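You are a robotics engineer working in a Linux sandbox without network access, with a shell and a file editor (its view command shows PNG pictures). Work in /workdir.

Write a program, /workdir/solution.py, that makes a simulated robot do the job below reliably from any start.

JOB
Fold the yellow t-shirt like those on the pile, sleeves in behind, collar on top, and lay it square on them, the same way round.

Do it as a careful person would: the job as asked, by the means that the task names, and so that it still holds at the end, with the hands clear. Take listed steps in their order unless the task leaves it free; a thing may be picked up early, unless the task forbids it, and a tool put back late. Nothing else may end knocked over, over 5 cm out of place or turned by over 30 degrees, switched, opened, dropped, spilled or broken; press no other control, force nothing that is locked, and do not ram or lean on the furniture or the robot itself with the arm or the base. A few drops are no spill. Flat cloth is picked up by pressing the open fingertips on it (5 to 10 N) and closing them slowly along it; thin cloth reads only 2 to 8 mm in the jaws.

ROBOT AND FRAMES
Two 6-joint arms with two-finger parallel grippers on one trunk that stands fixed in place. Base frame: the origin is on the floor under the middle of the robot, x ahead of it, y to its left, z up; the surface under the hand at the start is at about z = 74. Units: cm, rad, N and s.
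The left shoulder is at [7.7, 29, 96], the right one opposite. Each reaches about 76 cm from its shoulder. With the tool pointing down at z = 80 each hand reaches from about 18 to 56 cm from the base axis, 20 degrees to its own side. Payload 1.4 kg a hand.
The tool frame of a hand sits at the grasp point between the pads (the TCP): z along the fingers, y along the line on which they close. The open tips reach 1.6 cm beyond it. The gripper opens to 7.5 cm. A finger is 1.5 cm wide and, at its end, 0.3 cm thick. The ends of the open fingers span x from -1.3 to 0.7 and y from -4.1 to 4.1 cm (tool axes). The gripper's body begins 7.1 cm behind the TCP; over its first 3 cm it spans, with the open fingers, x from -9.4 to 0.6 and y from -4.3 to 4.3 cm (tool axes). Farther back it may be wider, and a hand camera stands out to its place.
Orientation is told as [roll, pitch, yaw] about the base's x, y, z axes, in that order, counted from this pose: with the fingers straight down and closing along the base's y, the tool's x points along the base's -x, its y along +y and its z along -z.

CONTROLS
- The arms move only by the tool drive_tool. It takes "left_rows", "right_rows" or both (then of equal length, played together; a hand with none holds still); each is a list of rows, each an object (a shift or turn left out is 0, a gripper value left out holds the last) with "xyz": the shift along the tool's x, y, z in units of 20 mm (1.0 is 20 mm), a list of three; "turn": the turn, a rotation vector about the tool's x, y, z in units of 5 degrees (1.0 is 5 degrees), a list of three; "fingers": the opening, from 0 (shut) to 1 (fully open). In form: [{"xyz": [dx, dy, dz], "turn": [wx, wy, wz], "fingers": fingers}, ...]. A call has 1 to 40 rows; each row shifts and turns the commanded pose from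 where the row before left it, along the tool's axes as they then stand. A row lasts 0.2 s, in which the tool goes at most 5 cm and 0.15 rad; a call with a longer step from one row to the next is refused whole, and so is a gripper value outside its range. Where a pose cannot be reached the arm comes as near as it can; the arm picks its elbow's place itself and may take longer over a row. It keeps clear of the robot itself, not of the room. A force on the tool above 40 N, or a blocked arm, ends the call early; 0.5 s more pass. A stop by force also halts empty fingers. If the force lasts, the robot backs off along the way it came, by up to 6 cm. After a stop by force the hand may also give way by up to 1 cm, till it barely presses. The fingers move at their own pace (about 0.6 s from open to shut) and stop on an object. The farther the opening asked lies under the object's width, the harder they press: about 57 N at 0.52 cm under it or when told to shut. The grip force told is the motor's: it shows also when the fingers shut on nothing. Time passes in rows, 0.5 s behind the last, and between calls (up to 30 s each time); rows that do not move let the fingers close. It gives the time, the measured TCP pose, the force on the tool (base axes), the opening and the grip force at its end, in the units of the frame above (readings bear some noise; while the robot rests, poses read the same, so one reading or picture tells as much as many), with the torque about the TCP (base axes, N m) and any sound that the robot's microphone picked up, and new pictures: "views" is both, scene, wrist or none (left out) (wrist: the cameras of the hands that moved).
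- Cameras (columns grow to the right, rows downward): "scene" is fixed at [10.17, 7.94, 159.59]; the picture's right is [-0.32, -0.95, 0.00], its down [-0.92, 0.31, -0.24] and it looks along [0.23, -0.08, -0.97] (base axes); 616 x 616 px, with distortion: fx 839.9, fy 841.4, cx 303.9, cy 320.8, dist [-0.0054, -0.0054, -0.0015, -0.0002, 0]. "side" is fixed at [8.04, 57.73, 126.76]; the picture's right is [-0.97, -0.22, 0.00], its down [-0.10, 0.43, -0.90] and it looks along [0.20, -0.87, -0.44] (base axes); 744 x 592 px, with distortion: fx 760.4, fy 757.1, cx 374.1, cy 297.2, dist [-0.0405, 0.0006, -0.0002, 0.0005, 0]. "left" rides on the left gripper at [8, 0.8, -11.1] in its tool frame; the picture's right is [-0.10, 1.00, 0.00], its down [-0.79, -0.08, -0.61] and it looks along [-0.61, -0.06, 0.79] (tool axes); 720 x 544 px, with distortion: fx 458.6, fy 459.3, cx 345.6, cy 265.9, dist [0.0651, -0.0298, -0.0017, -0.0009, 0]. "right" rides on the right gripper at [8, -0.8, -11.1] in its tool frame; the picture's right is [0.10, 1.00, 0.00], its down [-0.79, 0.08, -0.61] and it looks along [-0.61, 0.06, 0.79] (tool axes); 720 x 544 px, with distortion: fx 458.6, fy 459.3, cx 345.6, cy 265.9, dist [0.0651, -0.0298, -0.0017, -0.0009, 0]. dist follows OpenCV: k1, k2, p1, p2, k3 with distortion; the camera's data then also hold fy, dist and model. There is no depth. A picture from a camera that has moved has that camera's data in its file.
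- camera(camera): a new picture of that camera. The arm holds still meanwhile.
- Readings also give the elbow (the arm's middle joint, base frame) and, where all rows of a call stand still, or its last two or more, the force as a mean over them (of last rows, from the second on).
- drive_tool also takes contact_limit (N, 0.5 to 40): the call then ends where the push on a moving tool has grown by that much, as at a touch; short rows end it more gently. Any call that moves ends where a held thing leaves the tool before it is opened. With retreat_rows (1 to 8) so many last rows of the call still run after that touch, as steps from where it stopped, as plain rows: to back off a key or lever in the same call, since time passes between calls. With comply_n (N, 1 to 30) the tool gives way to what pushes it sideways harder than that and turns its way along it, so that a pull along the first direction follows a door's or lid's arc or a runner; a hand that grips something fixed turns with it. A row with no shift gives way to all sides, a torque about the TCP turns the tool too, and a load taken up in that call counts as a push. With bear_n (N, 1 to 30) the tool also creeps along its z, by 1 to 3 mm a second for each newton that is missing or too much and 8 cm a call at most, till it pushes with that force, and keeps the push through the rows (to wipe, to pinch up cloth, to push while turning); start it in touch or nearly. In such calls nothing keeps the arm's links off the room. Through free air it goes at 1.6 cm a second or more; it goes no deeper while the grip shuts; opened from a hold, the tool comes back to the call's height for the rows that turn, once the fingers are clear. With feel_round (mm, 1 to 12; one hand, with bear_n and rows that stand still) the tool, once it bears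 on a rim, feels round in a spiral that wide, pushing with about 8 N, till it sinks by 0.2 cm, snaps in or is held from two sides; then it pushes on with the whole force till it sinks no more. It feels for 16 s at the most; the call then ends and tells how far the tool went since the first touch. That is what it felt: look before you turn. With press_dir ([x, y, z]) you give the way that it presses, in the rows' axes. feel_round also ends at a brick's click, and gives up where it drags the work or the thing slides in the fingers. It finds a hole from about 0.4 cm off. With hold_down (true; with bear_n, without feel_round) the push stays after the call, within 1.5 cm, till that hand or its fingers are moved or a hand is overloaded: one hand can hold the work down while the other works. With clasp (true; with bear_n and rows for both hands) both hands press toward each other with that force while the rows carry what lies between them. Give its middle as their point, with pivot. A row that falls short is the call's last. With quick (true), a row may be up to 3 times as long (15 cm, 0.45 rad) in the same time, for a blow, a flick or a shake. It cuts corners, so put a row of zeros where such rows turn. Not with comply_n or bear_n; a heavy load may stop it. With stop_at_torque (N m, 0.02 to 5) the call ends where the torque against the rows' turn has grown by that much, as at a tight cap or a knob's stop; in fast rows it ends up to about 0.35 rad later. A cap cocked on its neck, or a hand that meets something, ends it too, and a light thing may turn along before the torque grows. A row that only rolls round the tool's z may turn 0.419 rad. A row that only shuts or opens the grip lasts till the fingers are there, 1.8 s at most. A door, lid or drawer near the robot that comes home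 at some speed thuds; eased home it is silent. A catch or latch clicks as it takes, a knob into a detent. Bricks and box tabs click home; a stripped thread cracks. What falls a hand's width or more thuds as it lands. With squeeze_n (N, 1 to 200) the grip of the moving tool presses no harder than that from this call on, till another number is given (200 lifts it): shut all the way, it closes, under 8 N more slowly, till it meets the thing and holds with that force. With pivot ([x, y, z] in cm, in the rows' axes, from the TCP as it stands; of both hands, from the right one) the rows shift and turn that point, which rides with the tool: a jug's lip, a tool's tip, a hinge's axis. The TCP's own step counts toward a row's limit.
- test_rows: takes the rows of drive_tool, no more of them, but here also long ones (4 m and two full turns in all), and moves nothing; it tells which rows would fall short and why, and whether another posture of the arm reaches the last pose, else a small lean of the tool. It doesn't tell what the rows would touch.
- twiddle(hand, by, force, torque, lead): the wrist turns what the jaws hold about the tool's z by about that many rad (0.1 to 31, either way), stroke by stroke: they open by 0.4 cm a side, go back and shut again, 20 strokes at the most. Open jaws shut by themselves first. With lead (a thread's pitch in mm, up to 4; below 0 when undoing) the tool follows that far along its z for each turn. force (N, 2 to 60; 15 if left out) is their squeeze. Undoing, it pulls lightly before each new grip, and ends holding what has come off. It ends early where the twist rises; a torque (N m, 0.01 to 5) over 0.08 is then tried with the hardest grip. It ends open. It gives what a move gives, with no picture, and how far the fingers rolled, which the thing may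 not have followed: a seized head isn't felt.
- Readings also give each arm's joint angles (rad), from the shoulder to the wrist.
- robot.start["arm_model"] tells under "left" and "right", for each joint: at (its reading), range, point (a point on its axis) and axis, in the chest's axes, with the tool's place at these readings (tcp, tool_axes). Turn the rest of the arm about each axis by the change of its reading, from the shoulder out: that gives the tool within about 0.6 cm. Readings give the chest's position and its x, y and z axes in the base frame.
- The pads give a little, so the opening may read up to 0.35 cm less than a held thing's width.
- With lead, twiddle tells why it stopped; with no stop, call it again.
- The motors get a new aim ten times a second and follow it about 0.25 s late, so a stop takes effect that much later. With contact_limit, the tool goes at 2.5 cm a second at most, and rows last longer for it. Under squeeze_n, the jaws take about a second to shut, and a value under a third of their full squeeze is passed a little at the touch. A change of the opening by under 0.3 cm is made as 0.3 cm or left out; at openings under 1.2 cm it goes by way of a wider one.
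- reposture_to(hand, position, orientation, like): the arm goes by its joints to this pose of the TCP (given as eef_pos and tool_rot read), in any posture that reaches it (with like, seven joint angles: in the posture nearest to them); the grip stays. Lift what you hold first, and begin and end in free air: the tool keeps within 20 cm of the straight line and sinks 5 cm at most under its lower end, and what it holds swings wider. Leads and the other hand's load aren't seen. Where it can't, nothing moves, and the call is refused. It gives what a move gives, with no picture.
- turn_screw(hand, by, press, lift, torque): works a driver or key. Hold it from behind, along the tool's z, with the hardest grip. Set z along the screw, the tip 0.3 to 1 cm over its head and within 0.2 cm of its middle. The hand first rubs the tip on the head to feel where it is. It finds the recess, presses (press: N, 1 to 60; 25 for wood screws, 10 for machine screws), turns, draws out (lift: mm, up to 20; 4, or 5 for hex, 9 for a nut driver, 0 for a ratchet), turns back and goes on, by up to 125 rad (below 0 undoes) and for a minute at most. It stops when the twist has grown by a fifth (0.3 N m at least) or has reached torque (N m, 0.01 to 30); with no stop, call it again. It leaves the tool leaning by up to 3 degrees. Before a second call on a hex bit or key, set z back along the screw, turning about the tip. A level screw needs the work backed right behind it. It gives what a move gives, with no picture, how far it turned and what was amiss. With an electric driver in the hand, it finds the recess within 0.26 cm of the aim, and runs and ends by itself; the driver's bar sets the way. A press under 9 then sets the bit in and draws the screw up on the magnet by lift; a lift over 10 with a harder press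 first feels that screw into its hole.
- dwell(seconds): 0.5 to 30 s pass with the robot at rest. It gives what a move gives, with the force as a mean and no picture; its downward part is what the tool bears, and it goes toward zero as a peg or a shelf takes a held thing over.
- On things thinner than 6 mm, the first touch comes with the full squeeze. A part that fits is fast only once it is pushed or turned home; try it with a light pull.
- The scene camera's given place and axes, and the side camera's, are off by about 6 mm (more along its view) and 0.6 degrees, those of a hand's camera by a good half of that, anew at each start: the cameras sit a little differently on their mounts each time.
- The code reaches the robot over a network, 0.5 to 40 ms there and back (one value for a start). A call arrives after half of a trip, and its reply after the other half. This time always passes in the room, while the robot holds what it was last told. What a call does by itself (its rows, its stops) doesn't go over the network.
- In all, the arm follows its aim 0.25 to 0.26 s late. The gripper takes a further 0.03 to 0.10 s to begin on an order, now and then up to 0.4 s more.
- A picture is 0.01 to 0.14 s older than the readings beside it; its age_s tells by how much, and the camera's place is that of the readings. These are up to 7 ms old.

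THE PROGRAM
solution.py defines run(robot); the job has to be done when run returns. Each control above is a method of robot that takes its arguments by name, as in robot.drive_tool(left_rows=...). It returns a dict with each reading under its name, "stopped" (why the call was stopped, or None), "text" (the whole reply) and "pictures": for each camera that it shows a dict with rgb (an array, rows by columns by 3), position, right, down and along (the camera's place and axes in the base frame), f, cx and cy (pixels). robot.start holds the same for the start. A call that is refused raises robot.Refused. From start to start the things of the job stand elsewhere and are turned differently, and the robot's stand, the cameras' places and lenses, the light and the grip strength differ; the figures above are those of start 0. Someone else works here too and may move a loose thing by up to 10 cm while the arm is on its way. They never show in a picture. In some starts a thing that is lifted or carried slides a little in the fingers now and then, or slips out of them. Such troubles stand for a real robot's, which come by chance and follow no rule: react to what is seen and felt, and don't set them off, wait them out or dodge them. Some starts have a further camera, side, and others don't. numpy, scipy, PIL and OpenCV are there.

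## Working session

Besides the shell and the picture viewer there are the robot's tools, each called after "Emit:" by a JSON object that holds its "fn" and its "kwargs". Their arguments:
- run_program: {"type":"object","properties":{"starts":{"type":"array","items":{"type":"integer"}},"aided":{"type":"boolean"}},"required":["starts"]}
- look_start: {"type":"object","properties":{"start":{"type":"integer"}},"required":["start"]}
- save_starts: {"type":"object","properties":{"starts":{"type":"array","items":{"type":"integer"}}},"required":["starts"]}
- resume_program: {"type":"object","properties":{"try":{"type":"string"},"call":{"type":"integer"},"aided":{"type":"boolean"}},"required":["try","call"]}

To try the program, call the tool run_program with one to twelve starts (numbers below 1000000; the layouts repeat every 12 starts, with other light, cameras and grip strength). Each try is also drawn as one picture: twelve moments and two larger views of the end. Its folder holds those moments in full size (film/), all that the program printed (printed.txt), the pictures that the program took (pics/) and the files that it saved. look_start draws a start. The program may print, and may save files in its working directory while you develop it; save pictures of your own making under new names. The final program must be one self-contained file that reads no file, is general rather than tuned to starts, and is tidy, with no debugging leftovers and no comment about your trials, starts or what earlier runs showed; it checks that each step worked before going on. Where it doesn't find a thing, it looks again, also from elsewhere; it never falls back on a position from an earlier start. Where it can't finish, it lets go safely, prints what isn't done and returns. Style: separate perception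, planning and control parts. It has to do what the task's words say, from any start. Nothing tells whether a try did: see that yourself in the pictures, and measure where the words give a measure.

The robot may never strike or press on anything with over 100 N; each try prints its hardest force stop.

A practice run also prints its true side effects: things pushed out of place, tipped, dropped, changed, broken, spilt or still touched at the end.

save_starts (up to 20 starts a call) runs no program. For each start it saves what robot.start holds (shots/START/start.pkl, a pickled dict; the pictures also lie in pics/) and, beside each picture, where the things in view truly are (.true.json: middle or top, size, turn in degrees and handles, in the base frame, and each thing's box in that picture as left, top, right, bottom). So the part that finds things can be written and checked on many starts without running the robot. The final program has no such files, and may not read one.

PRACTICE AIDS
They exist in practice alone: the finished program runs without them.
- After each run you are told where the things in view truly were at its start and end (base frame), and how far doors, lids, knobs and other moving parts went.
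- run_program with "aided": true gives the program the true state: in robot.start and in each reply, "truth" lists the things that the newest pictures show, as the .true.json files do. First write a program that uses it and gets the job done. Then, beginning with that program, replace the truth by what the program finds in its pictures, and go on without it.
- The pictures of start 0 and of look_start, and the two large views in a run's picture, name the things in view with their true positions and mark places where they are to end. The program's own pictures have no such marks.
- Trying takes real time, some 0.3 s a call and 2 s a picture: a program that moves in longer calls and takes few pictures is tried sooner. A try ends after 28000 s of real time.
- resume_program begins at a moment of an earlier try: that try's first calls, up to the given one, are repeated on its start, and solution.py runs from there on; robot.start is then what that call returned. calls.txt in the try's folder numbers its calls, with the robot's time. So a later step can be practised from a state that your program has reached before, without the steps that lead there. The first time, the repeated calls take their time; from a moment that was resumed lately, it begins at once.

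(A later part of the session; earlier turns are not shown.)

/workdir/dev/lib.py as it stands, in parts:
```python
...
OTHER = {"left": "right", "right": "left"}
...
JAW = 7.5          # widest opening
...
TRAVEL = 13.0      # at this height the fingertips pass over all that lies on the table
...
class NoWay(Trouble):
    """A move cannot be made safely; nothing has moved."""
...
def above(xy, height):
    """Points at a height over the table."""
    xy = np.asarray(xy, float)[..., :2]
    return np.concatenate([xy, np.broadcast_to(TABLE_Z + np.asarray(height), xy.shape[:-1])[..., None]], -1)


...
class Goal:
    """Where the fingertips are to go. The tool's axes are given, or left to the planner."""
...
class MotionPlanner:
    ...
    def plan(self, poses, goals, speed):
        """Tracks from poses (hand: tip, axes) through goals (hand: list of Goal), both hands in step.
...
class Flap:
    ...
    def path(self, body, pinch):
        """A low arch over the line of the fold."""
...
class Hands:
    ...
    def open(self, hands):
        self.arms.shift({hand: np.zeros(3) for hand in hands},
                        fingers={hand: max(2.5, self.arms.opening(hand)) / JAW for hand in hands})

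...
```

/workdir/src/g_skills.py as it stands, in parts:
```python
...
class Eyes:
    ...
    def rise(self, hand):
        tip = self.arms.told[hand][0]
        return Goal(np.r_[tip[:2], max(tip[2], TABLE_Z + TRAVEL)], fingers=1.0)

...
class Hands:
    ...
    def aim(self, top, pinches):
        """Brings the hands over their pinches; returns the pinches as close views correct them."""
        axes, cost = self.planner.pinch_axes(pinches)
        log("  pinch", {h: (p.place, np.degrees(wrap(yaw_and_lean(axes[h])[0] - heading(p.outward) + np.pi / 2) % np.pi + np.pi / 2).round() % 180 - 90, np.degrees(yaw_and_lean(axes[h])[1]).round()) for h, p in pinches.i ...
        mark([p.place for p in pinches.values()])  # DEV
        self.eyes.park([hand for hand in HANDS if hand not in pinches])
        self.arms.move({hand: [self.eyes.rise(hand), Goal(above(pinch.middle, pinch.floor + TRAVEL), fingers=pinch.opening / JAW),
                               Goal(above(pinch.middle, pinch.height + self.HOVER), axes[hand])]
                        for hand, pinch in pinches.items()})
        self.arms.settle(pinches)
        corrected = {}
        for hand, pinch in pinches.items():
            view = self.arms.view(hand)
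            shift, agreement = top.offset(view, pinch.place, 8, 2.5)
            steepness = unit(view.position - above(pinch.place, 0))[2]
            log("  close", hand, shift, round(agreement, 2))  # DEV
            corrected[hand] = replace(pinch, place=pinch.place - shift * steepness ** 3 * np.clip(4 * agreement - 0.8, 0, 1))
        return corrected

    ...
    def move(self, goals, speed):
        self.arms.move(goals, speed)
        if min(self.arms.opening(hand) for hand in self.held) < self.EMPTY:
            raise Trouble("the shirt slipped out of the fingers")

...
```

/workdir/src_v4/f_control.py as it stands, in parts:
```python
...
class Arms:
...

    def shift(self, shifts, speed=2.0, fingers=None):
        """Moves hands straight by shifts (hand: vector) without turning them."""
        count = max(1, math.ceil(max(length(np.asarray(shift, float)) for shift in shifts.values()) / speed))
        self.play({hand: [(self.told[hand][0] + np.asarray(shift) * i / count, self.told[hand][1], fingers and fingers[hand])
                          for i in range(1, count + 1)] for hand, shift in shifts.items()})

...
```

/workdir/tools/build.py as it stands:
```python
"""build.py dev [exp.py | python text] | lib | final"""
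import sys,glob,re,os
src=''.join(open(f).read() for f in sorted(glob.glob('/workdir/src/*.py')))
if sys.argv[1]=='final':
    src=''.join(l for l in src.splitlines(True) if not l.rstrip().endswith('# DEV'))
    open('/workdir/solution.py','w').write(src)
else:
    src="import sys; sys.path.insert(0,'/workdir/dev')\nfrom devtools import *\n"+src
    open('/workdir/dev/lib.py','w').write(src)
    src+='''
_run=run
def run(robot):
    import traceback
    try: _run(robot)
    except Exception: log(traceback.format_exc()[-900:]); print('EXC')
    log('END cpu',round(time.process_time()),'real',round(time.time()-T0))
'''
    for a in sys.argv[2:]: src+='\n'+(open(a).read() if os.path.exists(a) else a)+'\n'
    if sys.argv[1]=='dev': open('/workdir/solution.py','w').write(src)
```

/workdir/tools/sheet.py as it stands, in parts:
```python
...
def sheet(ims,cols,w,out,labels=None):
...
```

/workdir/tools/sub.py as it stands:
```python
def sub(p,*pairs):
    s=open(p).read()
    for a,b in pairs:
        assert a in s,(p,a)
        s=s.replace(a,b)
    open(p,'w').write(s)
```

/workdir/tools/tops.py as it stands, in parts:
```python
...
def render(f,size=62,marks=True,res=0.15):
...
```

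```bash
cd /workdir && cat dev/replay.py dev/loadtop.py; cat tools/brief.py; cat src/a_geometry.py | sed -n 1,280p
```

```text
"""replay.py run start first last: the planner on stored surveys with the stand-in robot"""
import sys,os,glob,pickle,numpy as np; sys.path[:0]=['/workdir','/workdir/dev']
run,n,first,last=sys.argv[1],int(sys.argv[2]),int(sys.argv[3]),int(sys.argv[4])
d=f'/tmp/fake_start{n}'; os.system(f'rm -rf {d}; mkdir {d}'); os.chdir(d)
import solution as S, fake, devtools
def load(f):
    d=pickle.load(open(f,'rb')); g=S.Grid(d['low'],d['low']+np.array(d['classes'].shape)*d['step'],d['step']); t=S.TopView(g,d['height']); t.classes=d['classes']; t.pattern=d['pattern'].astype(np.float32); return t.finish()
R=f'/workdir/runs/{run}_start{n}'; job=S.Job(fake.Fake(n%60)); st=[pickle.load(open(f,'rb')) for f in sorted(glob.glob(R+'/state0*.pkl'))]
logl=open(R+'/log.txt').read().split('\n'); call=0
for l in logl:
    if l.startswith('STEP'): call=int(l.split()[5])
    if l.strip().startswith(f'SURVEY {first} '): break
s=[x for x in st if x['call']==call][0]; G=vars(S)
job.room.seen=s['seen']; job.room.pile=devtools._unpack(s['pile'],G); job.room.update()
for k in devtools.KEYS:
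    if k in s: setattr(job,k,devtools._unpack(s[k],G))
k=[first]
def survey(*a):
    if k[0]>last: sys.exit()
    job.eyes.park(); k[0]+=1; print('--- top',k[0]-1); return load(R+f'/top{k[0]-1:02d}.pkl')
job.eyes.survey=job.eyes.survey_stack=survey; S.TopView.offset=lambda *a:(np.zeros(2),0.0)
step=getattr(job,s['step'])
while step:
    try: step=step()
    except S.Trouble as e: print('TROUBLE',e); job.let_go(); step=job.spread
import sys,glob,pickle,re,numpy as np; sys.path[:0]=['/workdir/dev']
from lib import *
def load(f):
    d=pickle.load(open(f,'rb')); g=Grid(d['low'],d['low']+np.array(d['classes'].shape)*d['step'],d['step']); t=TopView(g,d['height']); t.classes=d['classes']; t.pattern=d['pattern'].astype(np.float32); t.truth=d['truth']; return t.finish()
if __name__=='__main__':
  for d in sorted(glob.glob('/workdir/runs/080_start*')):
    n=0
    for l in open(d+'/log.txt'):
        if 'SURVEY' in l: n=int(l.split()[1])
        if l.strip().startswith('LAY shoulders'): x,y,a=map(float,re.search(r'\((.*?)\)',l)[1].split(',')); lane=Frame(np.array([x,y]),np.radians(a))
        if l.strip().startswith('FLAT'):
            top=load(d+f'/top{n:02d}.pkl'); e=Layout(lane.to_table(SHOULDER_HANG.laid(np.zeros(2))),lane.turn+np.pi,np.zeros((0,2)))
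            yk=Yoke.near(top,e.to_table(Shirt.NECK),e.turn); neck=np.array([t for t in top.truth if 'yellow' in t['name']][0]['neck'])
            print(d[-2:],n,re.search('misfit (.{4})',l)[1],'yoke',round(yk.misfit,2),'len',np.ptp(e.to_local(top.outline)[:,0]).round(1),'neck err',(yk.to_local(neck)-Shirt.NECK).round(1),'moved',e.to_local(yk.to_table(Shirt.NECK)).round(1),np.degrees(wrap(yk.turn-e.turn)).round())
"""brief.py run [starts]: one line per start"""
import sys,glob,re
dirs=sorted(glob.glob(f'/workdir/runs/{sys.argv[1]}_start*'),key=lambda d:int(d.split('start')[-1]))
if len(sys.argv)>2: dirs=[d for d in dirs if d.split('start')[-1] in sys.argv[2:]]
for d in dirs:
    o=d.split('/')[-1][4:].replace('start','')+': '; t=0
    for l in open(d+'/log.txt'):
        l=l.strip()
        if l.startswith('STEP'): t=l.split()[3]; c=l.split()[5]
        if l.startswith('LAY '):
            k={'one':'A','tip':'A','apex':'D','ends':'B','side':'C','hem':'H','shoulders':'S'}[l.split()[1]]
            o+=k
            if k=='S': o+=f'@{c}'
        if l.startswith('weak'): o+='~'
        if l.startswith('FLAT'): o+=f"[{re.search(r'misfit (.{4})',l)[1]}@{c}]"
        if l.startswith('FLAP'): o+='f'
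        if l.startswith('HALVE'): o+=f' half@{c}'
        if l.startswith('PACKET'): o+=f' P@{c}'
        if l.startswith('FINAL'): o+=' '+re.sub(r'FINAL \S+','FIN',l)
        if l.startswith('TROUBLE'): o+=' !'+l[8:48]+'! '
        if l.startswith('GO HOME'): o+=' HOME '
        if l.startswith('SHORTER'): o+='<'
        if 'leant' in l: o+=' LEANT '
        if l.startswith('Traceback') or 'Error' in l: o+=' EXC '+l[:80]
        if l.startswith('END '): o+=f' |t{t} '+l[4:]
    print(re.sub(r'( ![^!]*! )(\1)+',r'\1...',o)[:int(__import__('os').environ.get('L',420))])
import math
import re
from collections import Counter
from contextlib import suppress
from dataclasses import dataclass, replace
from itertools import takewhile

import cv2
import numpy as np
from scipy import ndimage, optimize
from scipy.spatial import cKDTree
from scipy.spatial.distance import cdist
from scipy.spatial.transform import Rotation

cv2.setNumThreads(1)

# ======================================================================================
# Geometry (base frame, cm and rad)
# ======================================================================================

HANDS = ("left", "right")
OTHER = {"left": "right", "right": "left"}
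SIDE = {"left": 1.0, "right": -1.0}
UP = np.array([0.0, 0.0, 1.0])
FINGERS_DOWN = np.diag([-1.0, 1.0, -1.0])
JAW = 7.5          # widest opening
TABLE_Z = 74.0
TRAVEL = 13.0      # at this height the fingertips pass over all that lies on the table
NEAREST = 23.5     # low hands have to stay this far ahead of the robot


class Trouble(Exception):
    """A step did not work; the caller looks again and tries anew."""


class NoWay(Trouble):
    """A move cannot be made safely; nothing has moved."""


class Missed(Trouble):
    """A pinch took no hold; the shirt lies as it lay."""


def unit(v):
    v = np.asarray(v, float)
    return v / np.maximum(np.linalg.norm(v, axis=-1, keepdims=True), 1e-9)


def length(v):
    return np.linalg.norm(v, axis=-1)


def wrap(angle):
    return (angle + np.pi) % (2 * np.pi) - np.pi


def heading(v):
    v = np.asarray(v)
    return np.arctan2(v[..., 1], v[..., 0])


def direction(angle):
    return np.stack([np.cos(angle), np.sin(angle)], -1)


def left_of(v):
    v = np.asarray(v)
    return np.stack([-v[..., 1], v[..., 0]], -1)


def above(xy, height):
    """Points at a height over the table."""
    xy = np.asarray(xy, float)[..., :2]
    return np.concatenate([xy, np.broadcast_to(TABLE_Z + np.asarray(height), xy.shape[:-1])[..., None]], -1)


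def box_distance(beyond):
    """The distance from a box, of points that lie so far beyond its faces along each axis."""
    return length(np.maximum(beyond, 0)) + np.minimum(beyond.max(-1), 0)


def rotation(vector):
    vector = np.asarray(vector, float)
    return Rotation.from_rotvec(vector.reshape(-1, 3)).as_matrix().reshape(vector.shape + (3,))


def rotation_vector(matrix):
    return Rotation.from_matrix(matrix).as_rotvec()


def tool_axes(yaw, lean):
    """Fingers down, turned by yaw, then leaned so that they point toward the level vector lean."""
    yaw, lean = np.asarray(yaw, float), np.asarray(lean, float)
    tilt = np.stack([lean[..., 1], -lean[..., 0], np.zeros(lean.shape[:-1])], -1)
    return rotation(tilt) @ rotation(yaw[..., None] * UP) @ FINGERS_DOWN


def fingertip(axes):
    """From the TCP to the tip: the part of the fingers' ends that first touches the table, a corner where they lean."""
    return 1.6 * axes[..., 2] - (0.3 + 0.8 * np.clip(2.5 * axes[..., 2:, 0], -1, 1)) * axes[..., 0]


def yaw_and_lean(axes):
    """The inverse of tool_axes."""
    fingers = axes[:, 2]
    lean = unit(fingers[:2]) * math.acos(np.clip(-fingers[2], -1, 1))
    upright = rotation([-lean[1], lean[0], 0.0]) @ axes
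    return math.atan2(-upright[1, 0], -upright[0, 0]), lean


@dataclass
class Frame:
    """An origin and a heading on the table (or stacks of them): points lie so far ahead, so far to the left."""
    origin: np.ndarray
    turn: float

    @property
    def axis(self):
        return direction(self.turn)

    def to_table(self, points):
        points = np.asarray(points, float)
        return self.origin + points[..., :1] * self.axis + points[..., 1:2] * left_of(self.axis)

    def to_local(self, points):
        return (np.asarray(points)[..., :2] - self.origin) @ np.array([self.axis, left_of(self.axis)]).T

    def toward(self, other, part):
        return Frame(self.origin + part * (other.origin - self.origin), self.turn + part * wrap(other.turn - self.turn))


class ArmModel:
    """Closed-form kinematics of one arm, and its shape as a set of balls. All methods take stacks of poses."""

    HINGES = 2, 1, 1, 1, 0, 2        # each joint turns about this axis of its link
    # link (1 upper arm, 2 forearm, 3 wrist, 6 tool), centre in that link's axes, radius
    BALLS = np.array([
        [1, 0.0, 0.0, 17.0, 4.0], [2, 0.0, 0.0, 0.0, 5.1], [2, -4.0, 0.2, 8.1, 4.2], [2, 0.2, 0.8, 15.6, 3.8],
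        [3, 3.5, 0.0, -1.0, 3.5], [3, -10.5, 0.0, 8.4, 2.8], [3, -10.5, 0.2, 13.5, 2.0], [3, -11.0, -1.0, 2.5, 2.2],
        [3, -5.0, 0.0, 7.5, 2.0], [3, 0.2, 0.9, 7.5, 1.5],
        [6, -3.5, 0.0, -11.5, 3.5], [6, -1.5, 3.0, -8.6, 2.0], [6, -1.5, -3.0, -8.6, 2.0],
        [6, -8.5, 4.0, -7.8, 2.0], [6, -8.5, -3.5, -7.8, 2.0], [6, 8.2, 0.0, -13.0, 1.7], [6, 3.0, 0.0, -14.0, 1.5],
        [6, -3.0, 3.5, -3.8, 1.8], [6, -3.0, -3.5, -3.8, 1.8], [6, 0.0, 3.0, 0.0, 1.2], [6, 0.0, -3.0, 0.0, 1.2]])
    RADII = BALLS[:, 4]
    BODY = slice(1, 17)      # from the elbow on, without the fingers
    HAND = slice(4, None)
    FINGERS = slice(17, None)

    def __init__(self, start, hand):
        model = start["arm_model"][hand]
        chest = np.array(start["chest position"])
        point, axis, at = np.array(model["point"]) + chest, np.array(model["axis"]), model["at"]
        forearm = point[4] - point[3]
        wrist = point[5] + axis[5] * ((point[6] - point[5]) @ axis[5])
        crank = at[1] + at[3] - math.atan2(length(forearm[:2]), forearm[2])
        limits = np.delete(np.array(model["range"]), 2, 0).T - [0, 0, crank, -crank, np.pi / 2, 0]
        self.range = np.sort(limits * [-SIDE[hand], 1, 1, 1, -SIDE[hand], -SIDE[hand]], 0)
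        self.base = np.r_[point[0, :2], point[1, 2]]
        self.links = np.zeros((6, 3))        # from each joint to the next, and on to the TCP
        self.links[0, 0] = length(point[1, :2] - point[0, :2])
        self.links[1:4, 2] = length(point[3] - point[1]), length(forearm), length(wrist - point[4])
        self.links[5] = np.array(model["tool_axes"]) @ (np.array(model["tcp"]) + chest - wrist)
        self.errors = np.zeros(6)            # true joint angles less those read
        self.offset = np.zeros(3)            # true place less that which these angles give

    def bearing(self, point):
        return heading(np.asarray(point)[..., :2] - self.base[:2])

    def distance(self, point):
        return length(np.asarray(point)[..., :2] - self.base[:2])

    def solve(self, tip, axes):
        """Joint angles for fingertips at tip, and the reach to spare in cm."""
        upper, fore, neck = self.links[1:4, 2]
        fingers = axes[..., 2]
        wrist = tip - fingertip(axes) - axes @ self.links[5]
        bearing = self.bearing(wrist)
        out = np.stack([np.cos(bearing), np.sin(bearing), 0 * bearing], -1)
        pitch = np.arctan2((fingers * out).sum(-1), fingers[..., 2]) % (2 * np.pi)
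        radius = self.distance(wrist) - self.links[0, 0] - neck * np.sin(pitch)
        rise = wrist[..., 2] - self.base[2] - neck * np.cos(pitch)
        span = np.hypot(radius, rise)
        bend = np.arccos(np.clip((span ** 2 - upper ** 2 - fore ** 2) / (2 * upper * fore), -1, 1))
        shoulder = np.arctan2(radius, rise) - np.arctan2(fore * np.sin(bend), upper + fore * np.cos(bend))
        hinge = np.cos(pitch)[..., None] * out - np.sin(pitch)[..., None] * UP
        roll = np.arctan2((axes[..., 0] * np.cross(fingers, hinge)).sum(-1), (axes[..., 0] * hinge).sum(-1))
        swing = np.arcsin(np.clip((fingers * np.cross(out, UP)).sum(-1), -1, 1))
        return np.stack([bearing, shoulder, bend, pitch - shoulder - bend, swing, roll], -1), upper + fore - span

    def spare_at(self, bend):
        """The reach to spare with the elbow bent so."""
        upper, fore = self.links[1:3, 2]
        return upper + fore - np.sqrt(upper ** 2 + fore ** 2 + 2 * upper * fore * np.cos(np.maximum(bend, 0)))

    def drawn_in(self, tip, axes):
        """The nearest tip at which the elbow stays bent: a straight one can snap through."""
        return tip - np.r_[direction(self.bearing(tip)), 0] * np.clip(1.4 - self.solve(tip, axes)[1], 0, 2.5)

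    def frames(self, joints):
        """Origin and axes of each link, and last of the tool."""
        origin, axes, frames = self.base, np.broadcast_to(np.eye(3), joints.shape[:-1] + (3, 3)), []
        for hinge, link, angle in zip(self.HINGES, self.links, np.moveaxis(joints, -1, 0)):
            i, j, sin, cos = (hinge + 1) % 3, (hinge + 2) % 3, np.sin(angle)[..., None], np.cos(angle)[..., None]
            axes = axes.copy()
            axes[..., i], axes[..., j] = cos * axes[..., i] + sin * axes[..., j], cos * axes[..., j] - sin * axes[..., i]
            frames.append((origin, axes))
            origin = origin + axes @ link
        return frames + [(origin, axes)]

    def balls(self, joints):
        return np.concatenate([origin[..., None, :] + self.BALLS[self.BALLS[:, 0] == i, 1:4] @ np.swapaxes(axes, -1, -2)
                               for i, (origin, axes) in enumerate(self.frames(joints))], -2)

    def joint_room(self, joints):
        return np.minimum(joints - self.range[0], self.range[1] - joints).min(-1)

    def twists(self, tip, axes):
        """For each joint, the tool's turn and the tip's shift as that joint turns by one rad (one pose)."""
        frames = self.frames(self.solve(tip, axes)[0])
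        return np.array([np.r_[link[:, hinge], np.cross(link[:, hinge], tip - origin)]
                         for hinge, (origin, link) in zip(self.HINGES, frames)])


class Grid:
    """Square cells on the table; the first index runs along x, the second along y."""

    def __init__(self, low, high, step):
        self.low, self.step = np.asarray(low, float)[:2], step
        self.shape = tuple(np.round((np.asarray(high)[:2] - self.low) / step).astype(int))

    @classmethod
    def around(cls, centre, radius, step):
        return cls(np.asarray(centre)[:2] - radius, np.asarray(centre)[:2] + radius, step)

    def points(self):
        return self.place(np.moveaxis(np.indices(self.shape), 0, -1))

    def place(self, cells):
        return self.low + self.step * np.asarray(cells)

    def cells(self, points):
        return (np.asarray(points)[..., :2] - self.low) / self.step

    def read(self, layer, points):
        cells = np.clip(np.round(self.cells(points)).astype(int), 0, np.array(self.shape) - 1)
        return layer[cells[..., 0], cells[..., 1]]

    def sample(self, layer, points):
        """Like read, but between the cells too."""
        cells = self.cells(points)
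        values = ndimage.map_coordinates(layer, cells.reshape(-1, 2).T, order=1, mode="nearest", output=float)
        return values.reshape(cells.shape[:-1])

    def fill(self, polygon):
        corners = np.round(self.cells(polygon)[:, ::-1] * 16).astype(np.int32)
        return cv2.fillPoly(np.zeros(self.shape, np.uint8), [corners], 1, shift=4) > 0

    def hull(self, points):
        return self.fill(cv2.convexHull(points.astype(np.float32))[:, 0])

    def outline(self, mask):
        """The outer edge of the mask's largest part, counter-clockwise."""
        contours = cv2.findContours(mask.astype(np.uint8), cv2.RETR_EXTERNAL, cv2.CHAIN_APPROX_NONE)[0]
        return self.place(max(contours, key=cv2.contourArea)[:, 0, ::-1])

    def depth(self, mask):
        """Distance from the mask's edge: positive inside, negative outside."""
        inside, outside = (cv2.distanceTransform(part.astype(np.uint8), cv2.DIST_L2, 5) for part in (mask, ~mask))
        return (np.clip(inside - 0.5, 0, 1e4) - np.clip(outside - 0.5, 0, 1e4)) * self.step

    def grow(self, mask, by):
        return self.depth(mask) > -by

    def area(self, mask):
        return mask.sum() * self.step ** 2


def largest_part(mask):
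    labels, count = ndimage.label(mask)
    return labels == 1 + np.bincount(labels.ravel())[1:].argmax() if count else mask
```

```bash
cd /workdir && cp -r src src_v5 && python3 tools/build.py dev && for c in "25 151" "27 304" "27 360" "29 318" "31 483" "34 458"; do set -- $c; n=$(head -$2 runs/081_start$1/log.txt | grep "  SURVEY" | tail -1 | awk '{print $2}'); echo "$1 $n"; done; cat dev/fake.py | head -60; sed -n 505,526p runs/081_start30/log.txt | cut -c1-200; grep -n -B12 "a move ended early" runs/081_start35/log.txt | cut -c1-260
```

```text
25 7
27 11
27 13
29 15
31 18
34 18
"""A stand-in robot that only follows rows, to catch errors before a run."""
import sys,os,pickle,json,glob,numpy as np,time
from scipy.spatial.transform import Rotation as R
FD=np.diag([-1.,1,-1])
class Fake:
    class Refused(Exception): pass
    def __init__(s,n):
        s.start=pickle.load(open(f'/workdir/shots/{n}/start.pkl','rb')); s.r={k:v for k,v in s.start.items() if k not in('pictures','arm_model')}
        d=json.load(open(f'/workdir/shots/{n}/pics/000_scene.true.json')); s.start['truth']=s.r['truth']=d if isinstance(d,list) else d['things']; s.r['stopped']=None
        s.p0={h:s.pose(h) for h in('left','right')}
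        from cam import Cam; import cv2
        s.world=None
        for k in ('side','left','right','scene'):
            im=Cam(s.start['pictures'][k]).ortho(74,0,100,-70,70,0.1); hsv=cv2.cvtColor(im,cv2.COLOR_RGB2HSV); ok=(hsv[...,1]>45)&(hsv[...,2]>30)
            if s.world is None: s.world=im*0+np.uint8([75,100,85]); s.world[850:]=50; s.world[:150]=150
            s.world[ok]=im[ok]
    def pose(s,h): return np.array(s.r[h+'_eef_pos']),R.from_euler('xyz',s.r[h+'_tool_rot']).as_matrix()@FD
    def drive_tool(s,**k):
        s.r['stopped']=None
        for h in('left','right'):
            p,a=s.pose(h)
            for row in k.get(h+'_rows',[]):
                assert np.linalg.norm(row['xyz'])*2<=5*(3 if k.get('quick') else 1) and np.linalg.norm(row['turn'])*0.0873<=0.15*(3 if k.get('quick') else 1),row
                p=p+a@np.array(row['xyz'])*2; a=a@R.from_rotvec(np.radians(5)*np.array(row['turn'])).as_matrix()
                if 'fingers' in row: s.r[h+'_gripper_width']=max(0.3,7.5*row['fingers'])
                if 'contact_limit' in k and ((p+1.6*a[:,2])[2]<74.1 or len(k)>2 and np.linalg.norm(p-s.pose('left' if h=='right' else 'right')[0])>25): s.r['stopped']='as much as was asked'; break
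            if 'bear_n' in k and h+'_rows' in k: p[2]=74.2-1.6*a[2,2]
            s.r[h+'_eef_pos']=p.tolist(); s.r[h+'_tool_rot']=R.from_matrix(a@FD).as_euler('xyz').tolist()
        s.r['time_s']=round(s.r['time_s']+0.5+0.2*max(len(k.get(h+'_rows',[])) for h in('left','right')),1)
        return dict(s.r)
    def test_rows(s,**k): return {'text':'every row is in reach'}
    def camera(s,camera):
        from cam import Cam; import cv2
        pic=dict(s.start['pictures'][camera])
        if camera in s.p0:
            (p0,a0),(p,a)=s.p0[camera],s.pose(camera); T=a@a0.T
            pic['position']=p+T@(pic['position']-p0)
            for k in('right','down','along'): pic[k]=T@pic[k]
        c=Cam(pic); h,w=c.rgb.shape[:2]; uv=np.stack(np.meshgrid(np.arange(w),np.arange(h)),-1).astype(float); P=c.onplane(uv,74)
        pic['rgb']=cv2.remap(s.world,((70-P[...,1])/.1).astype(np.float32),((100-P[...,0])/.1).astype(np.float32),cv2.INTER_LINEAR)
        return {'pictures':{camera:pic},'truth':s.r['truth']}
if __name__=='__main__':
    sys.path[:0]=['/workdir','/workdir/dev']; n=int(sys.argv[1]); d=f'/tmp/fake_start{n}'; os.system(f'rm -rf {d}; mkdir {d}'); os.chdir(d)
    import solution; t=time.time(); solution.run(Fake(n)); print('done',time.time()-t)
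t=737.0 (3s) l:[ 71.6 25.5 118.2] e[-0.1 -0.2 0.5] 0.6d F[-5. -1. -2.] w0.14 r:[ 65.9 -5.6 116.7] e[-0.  0.2 -0.5] 1.6d F[5. 3. 2.] w0.23  
t=737.7 (3s) l:[ 71.6 25.9 118.2] e[-0.1 -0.4 0.5] 0.7d F[-4. -1. -2.] w0.14 r:[ 65.6 -6.1 116.8] e[-0.2 0.4 -0.4] 1.5d F[5. 3. 2.] w0.23  
  GAP 23.8 33.2
  RELANE (28.5,18.0,350)
t=744.1 (31s) l:[31.2 33.6 75.8] e[-0.1 -0.2 0.6] 1.0d F[-0. -2. 1.] w0.13 r:[26.7 2.3 75.4] e[0.7 0. 0.2] 2.0d F[-2. -2. 1.] w0.22  
t=745.3 (6s) l:[31.4 33.7 75.7] e[ 0.1 -0.1 0.5] 0.5d F[-0. -1. 1.] w2.53 r:[26.2 2.1 75.5] e[ 0.2 -0.2 0.2] 0.8d F[0. 0. 1.] w2.52  
  violation 0.41
t=747.6 (11s) l:[29.5 36.7 81.8] e[0.3 0. 0.2] 1.1d F[ 0. 1. -1.] w2.53 r:[23.5 -0. 81.9] e[-0. -0.4 0.2] 1.4d F[ 2. 3. -0.] w2.52  
STEP spread t 747.6 call 485
t=753.4 (6s) l:[ 28.3 44. 100.3] e[0.3 0. 0.3] 1.3d F[-2. -1. -2.] w7.5 r:[ 27.9 -44.1 100.7] e[-0.1 -0.1 0.7] 1.8d F[-1. 1. -1.] w7.5  
t=757.1 (4s) l:[22.3 8.6 99. ] e[0.2 0.1 0.1] 0.7d F[-2. 2. -1.] w7.5  
t=757.8 (0s) l:[22.2 8.5 99. ] e[ 0.2 -0.  0.1] 0.4d F[-1. 2. -1.] w7.5  
  fill [25.1  4.5] [-0.1  0. ] 0.57
  violation 0.87
t=761.0 (4s) l:[18.2 -1.4 89.8] e[-0.1 -0.1 0.1] 2.0d F[-0. 3. 0.] w7.5  
t=761.7 (0s) l:[18.4 -1.5 89.7] e[ 0.1 -0.2 0. ] 0.1d F[-1. 2. 0.] w7.5  
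  fill [24.5  3.2] [-0.8 -0.4] 0.51
  violation 2.23
  violation 5.84
  violation 9.58
  TROUBLE no safe way for the arms
STEP spread t 761.7 call 496
234-t=373.7 (47s) l:[ 63.2 42.4 114.9] e[-0.1 -0.1 -0.7] 2.0d F[5. 1. 2.] w0.22 r:[ 63.4  4.9 116. ] e[-0.1 -0.2 -0.7] 1.6d F[-0. -0. 0.] w0.28  
235-t=374.4 (5s) l:[ 63.2 43.2 115.2] e[-0.1 0.1 -0.4] 1.4d F[ 2. -0. 1.] w0.22 r:[ 63.7  4.5 115.7] e[ 0.2 0. -1. ] 1.5d F[4. 4. 1.] w0.28  
236-t=375.1 (4s) l:[ 63.1 43.8 115.3] e[-0.2 0.1 -0.3] 1.3d F[-3. -1. -4.] w0.22 r:[ 63.7  4. 115.8] e[ 0.2 0.1 -0.9] 1.3d F[4. 4. 2.] w0.28  
237-t=375.9 (4s) l:[ 63.1 44.4 115.3] e[-0.2 0.1 -0.3] 1.3d F[-2. -1. -1.] w0.22 r:[ 63.7  3.5 115.8] e[ 0.2 0.2 -0.9] 1.4d F[6. 4. 2.] w0.28  
238-t=376.6 (4s) l:[ 63.1 44.9 115.3] e[-0.2 -0. -0.2] 1.1d F[-4. -2. -2.] w0.22 r:[ 63.8  2.9 115.8] e[ 0.3 0.2 -0.9] 1.4d F[4. 4. 2.] w0.28  
239-t=377.3 (4s) l:[ 63.2 45.5 115.5] e[-0.1 -0.1 0. ] 0.9d F[-4. -2. -2.] w0.22 r:[ 63.7  2.4 115.9] e[ 0.1 0.2 -0.6] 1.4d F[5. 3. 2.] w0.28  
240-t=378.1 (4s) l:[ 63.1 45.9 115.5] e[-0.1 -0.2 0. ] 1.0d F[-3. -3. -2.] w0.22 r:[ 63.6  1.9 115.9] e[ 0.  0.3 -0.6] 1.6d F[4. 4. 2.] w0.28  
241-t=378.8 (4s) l:[ 63.2 46.4 115.4] e[-0.1 -0.4 -0. ] 1.3d F[-4. -4. -2.] w0.22 r:[ 63.6  1.3 116. ] e[ 0.1 0.4 -0.5] 1.7d F[4. 5. 2.] w0.28  
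242-t=379.5 (3s) l:[ 63.2 46.8 115.4] e[-0.1 -0.6 -0. ] 1.4d F[-4. -4. -2.] w0.22 r:[ 63.5  1.1 116. ] e[-0.  0.7 -0.5] 2.1d F[5. 5. 1.] w0.28  
243-  GAP 37.6 47.0
244-  RELANE (25.5,25.5,0)
245-t=381.6 (12s) l:[ 66.  47.1 114.6] e[0. 0. 0.] 0.0d F[ 5. -1. 2.] w0.22 r:[ 65.6  3.5 115.5] e[0. 0. 0.] 0.0d F[4. 3. 2.] w0.28 stopped in row 4 (left hand): the force on the tool passed its limit at 40 N (th 
246:  TROUBLE a move ended early: stopped in row 4 (left hand): the force on the tool passed its limit at 40 N (the readings are from after the stop); the commanded pose is now the measured one
```

```bash
cd /workdir && cat tools/sub.py; python3 - <<'E'
import sys; sys.path.insert(0,'tools')
from sub import sub
sub('src/f_control.py',('''    def shift(self, shifts, speed=2.0, fingers=None):''','''    def move_freely(self, goals):
        """Moves empty hands: together, or where they would cross, one after the other."""
        with suppress(NoWay):
            return self.move(goals)
        for first in goals if len(goals) > 1 else ():
            tracks, violation = self.planner.plan(self.told, {first: goals[first]}, 4.0)
            then = {**self.told, first: tracks[first][-1][:2]}
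            log("  IN TURN", first, round(violation, 2), round(self.planner.plan(then, {OTHER[first]: goals[OTHER[first]]}, 4.0)[1], 2))  # DEV
            if max(violation, self.planner.plan(then, {OTHER[first]: goals[OTHER[first]]}, 4.0)[1]) < 1.6:
                self.move({first: goals[first]})
                return self.move({OTHER[first]: goals[OTHER[first]]})
        raise NoWay("no safe way for the arms")

    def shift(self, shifts, speed=2.0, fingers=None):'''))
sub('src/g_skills.py',('''        self.arms.move({hand: [self.eyes.rise(hand), Goal(above(pinch.middle, pinch.floor + TRAVEL), fingers=pinch.opening / JAW),
                               Goal(above(pinch.middle, pinch.height + self.HOVER), axes[hand])]
                        for hand, pinch in pinches.items()})''','''        self.arms.move_freely({hand: [self.eyes.rise(hand), Goal(above(pinch.middle, pinch.floor + TRAVEL), fingers=pinch.opening / JAW),
                                      Goal(above(pinch.middle, pinch.height + self.HOVER), axes[hand])]
                               for hand, pinch in pinches.items()})'''))
E
python3 tools/build.py dev; for c in "25 7" "27 11" "27 13" "29 15" "31 18" "34 18"; do set -- $c; echo "== $c"; timeout 300 python3 dev/replay.py 081 $1 $2 $2 2>&1 | grep -v "^t=\|SEEN\|  T " | cut -c1-170; done
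```

```text
def sub(p,*pairs):
    s=open(p).read()
    for a,b in pairs:
        assert a in s,(p,a)
        s=s.replace(a,b)
    open(p,'w').write(s)
== 25 7
--- top 7
  option shoulders 27.4 82 1.01
  option hem 2.7 93 0.76
  option side 54.2 153 0.94
  option side 0.7 -27 0.94
  LAY hem (25.5,12.0,0) 0.9
  pinch {'left': (array([28.6, -6.5]), -10.0, array([18., 16.])), 'right': (array([47.7, -5.6]), 30.0, array([ 6., 17.]))} 2.65
  violation 4.21
  violation 4.88
  violation 8.42
  IN TURN left 0.0 0.74
  violation 0.74
  close left [0. 0.] 0.0
  close right [0. 0.] 0.0
  HELD [0.3, 0.3] 19.0
  violation 4.2
  violation 6.25
  violation 9.39
  SHORTER 1.0
  violation 6.25
  violation 6.73
  violation 9.03
  SHORTER 0.9
  violation 5.39
  violation 6.71
  violation 9.93
TROUBLE no safe way for the arms
  violation 4.34
  violation 10.71
  violation 8.65
== 27 11
--- top 11
  option shoulders 3.2 -114 1.03
  option side 23.5 129 0.85
  option side 2.4 -51 0.85
  LAY shoulders (28.5,6.0,0) 2.8
  pinch {'left': (array([54. ,  8.9]), -10.0, array([ 21., -43.])), 'right': (array([32.5, 18.5]), 40.0, array([34., 34.]))} 3.19
  violation 1.25
  close left [0. 0.] 0.0
  close right [0. 0.] 0.0
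  HELD [0.3, 0.3] 23.6
  GAP 23.6 30.8
  RELANE (28.5,6.0,0)
== 27 13
--- top 13
  option shoulders 4.5 76 1.02
  option hem 2.0 84 0.85
  option side 35.9 148 0.92
  option side 1.6 -32 0.92
  LAY shoulders (28.5,6.0,0) 2.8
  pinch {'left': (array([31.7, 16.9]), 40.0, array([-17., -25.])), 'right': (array([54.4, 11.2]), 60.0, array([46., 14.]))} 4.54
  close left [0. 0.] 0.0
  close right [0. 0.] 0.0
  HELD [0.3, 0.3] 23.4
  GAP 23.4 30.6
  RELANE (28.5,6.0,0)
== 29 15
--- top 15
  option shoulders 44.6 179 1.0
  option hem 53.1 177 0.97
  option side 4.3 -76 1.04
  option side 3.4 104 1.04
  option side 7.8 -113 1.06
  option side 8.4 67 1.06
  LAY side (25.5,-3.0,0) 8.5
  pinch {'left': (array([ 25.9, -17.9]), 60.0, array([-8., -9.])), 'right': (array([ 51.8, -11.4]), 0.0, array([14., 12.]))} 3.36
  violation 3.33
  violation 4.44
  violation 5.04
  IN TURN left 0.0 2.11
  IN TURN right 0.0 4.38
TROUBLE no safe way for the arms
== 31 18
--- top 18
  option hem 36.1 172 0.98
  option side 3.0 -74 0.89
  option side 8.3 106 0.89
  option side 19.1 -111 0.96
  option side 15.6 69 0.96
  LAY side (37.5,45.0,300) 13.2
  pinch {'left': (array([44.4, -1.7]), 20.0, array([-15., -26.])), 'right': (array([22.3, -7.9]), 40.0, array([-16., -17.]))} 2.97
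  violation 3.43
  violation 5.15
  violation 12.24
  IN TURN left 0.0 4.37
  IN TURN right 0.0 3.55
TROUBLE no safe way for the arms
== 34 18
--- top 18
  option shoulders 138.2 -152 1.02
  option side 31.4 106 1.0
  option side 3.2 -74 1.0
  LAY side (39.0,46.5,300) 27.7
  pinch {'left': (array([55.8, 21.7]), 50.0, array([  1., -48.])), 'right': (array([31. , 14.4]), -10.0, array([-6.,  2.]))} 3.17
  close left [0. 0.] 0.0
  close right [0. 0.] 0.0
  HELD [0.3, 0.3] 25.8
  GAP 25.8 33.2
  RELANE (39.0,48.0,300)
  violation 3.08
  violation 5.25
  violation 7.4
  SHORTER 1.0
  violation 3.08
  violation 5.25
  violation 7.4
  SHORTER 0.9
  violation 3.08
  violation 5.25
  violation 7.4
TROUBLE no safe way for the arms
  violation 0.28
  violation 0.28
  LAY tip (42.0,9.0,80)
```

```bash
cd /workdir && cat > tools/seq.py <<'E'
"""seq.py run starts...: the surveys before each lay, labelled with the lay that follows"""
import sys,glob,re; sys.path.insert(0,'/workdir/tools')
from tops import *
import os
T=[];L=[]
skip=os.environ.get('SKIP','A').split(',')
for s in sys.argv[2:]:
    d=f'/workdir/runs/{sys.argv[1]}_start{s}'; n=0; lab={}
    for l in open(d+'/log.txt'):
        if l.startswith('  SURVEY'): n=int(l.split()[1])
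        if l.startswith('  LAY '): lab[n]={'tip':'A','apex':'D','ends':'B','side':'C','hem':'H','shoulders':'S'}[l.split()[1]]
        if l.startswith('  FLAT'): lab.setdefault(n,'flat')
        if l.startswith('  TROUBLE') and n in lab: lab[n]+='!'
    prev=''
    for n,k in lab.items():
        if not (k in skip and prev in skip+['']):
            o,x=render(f'{d}/top{n:02d}.pkl',float(os.environ.get('SIZE',62))); T.append(o); L.append(f'{s}:{n} {prev}>{k} {x}')
        prev=k
sheet(T,int(os.environ.get('COLS',7)),int(os.environ.get('W',275)),'/workdir/v/a.jpg',L)
E
SKIP=A,B python3 tools/seq.py 081 27 30
```

```text
(no output)
```

View /workdir/v/a.jpg

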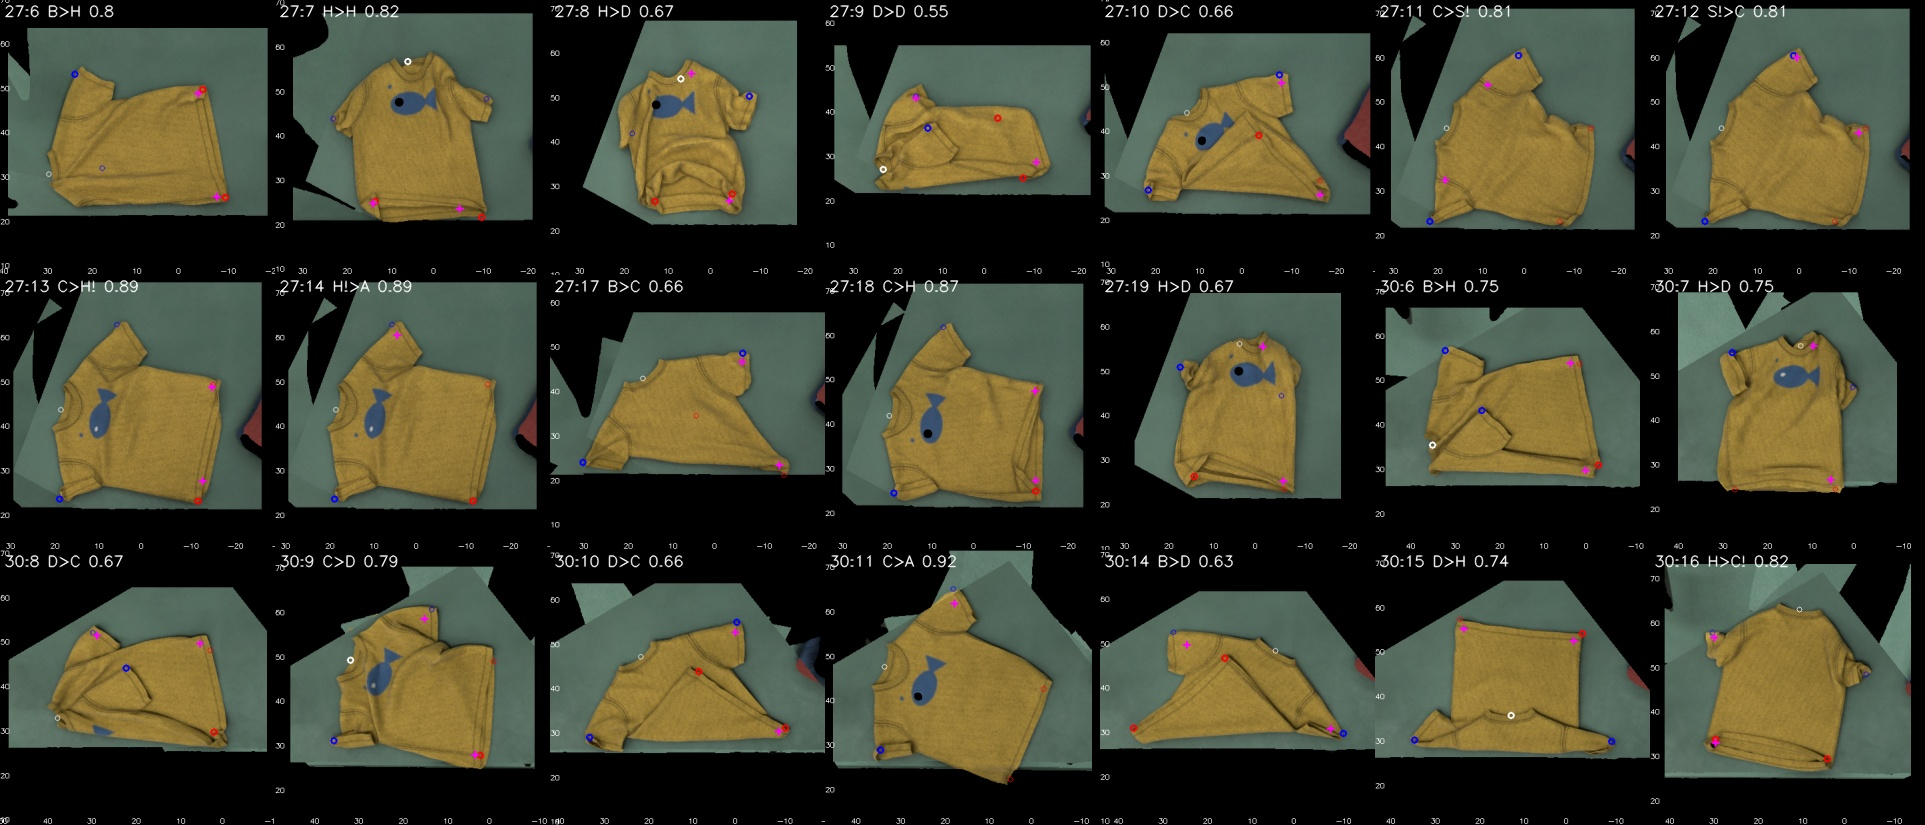

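```bash
cd /workdir && SKIP=A,B python3 tools/seq.py 081 33 35 31 25; for s in 25 27 30 31 33 34 35; do echo "== $s"; grep "SURVEY\|option sh\|LAY \|SEEN" runs/081_start$s/log.txt | awk '/SURVEY/{n=$2} /SEEN/{y=$(NF-1)" f"$NF} /option/{o=$3" "$4} /LAY/{ if (p=="side"||p=="hem") print n, p, "->", $2, "yoke",y, "S:",o; p=$2; o=""; y=""}'; done
```

```text
== 25
7 side -> hem yoke 0.17 f1 S: 31.2 82
8 hem -> apex yoke 0.17 f1 S: 31.1 82
11 side -> shoulders yoke 0.09 f-1 S: 2.8 101
== 27
7 hem -> hem yoke 0.31 f1 S: 
8 hem -> apex yoke 0.32 f1 S: 
11 side -> shoulders yoke 0.22 f-1 S: 4.0 -114
13 side -> hem yoke 0.24 f1 S: 9.5 76
14 hem -> tip yoke 0.24 f1 S: 9.5 76
18 side -> hem yoke 0.25 f1 S: 9.5 80
19 hem -> apex yoke 0.35 f1 S: 
== 30
7 hem -> apex yoke 0.31 f1 S: 
9 side -> apex yoke 0.19 f1 S: 43.3 66
11 side -> tip yoke 0.16 f1 S: 47.1 68
16 hem -> side yoke 0.25 f-1 S: 60.4 168
== 31
7 side -> shoulders yoke 0.07 f-1 S: 2.9 104
17 side -> apex yoke 0.13 f1 S: 5.2 72
19 side -> apex yoke 0.37 f-1 S: 
== 33
8 side -> side yoke 0.13 f-1 S: 31.7 -117
9 side -> apex yoke 0.17 f1 S: 19.4 73
14 side -> side yoke 0.3 f-1 S: 
15 side -> tip yoke 0.3 f-1 S: 10.1 110
== 34
7 side -> tip yoke 0.1 f1 S: 45.2 32
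19 side -> tip yoke 0.16 f-1 S: 139.7 -152
== 35
7 side -> side yoke 0.15 f1 S: 46.9 69
8 side -> apex yoke 0.11 f1 S: 39.3 62
12 side -> apex yoke 0.37 f-1 S: 
```

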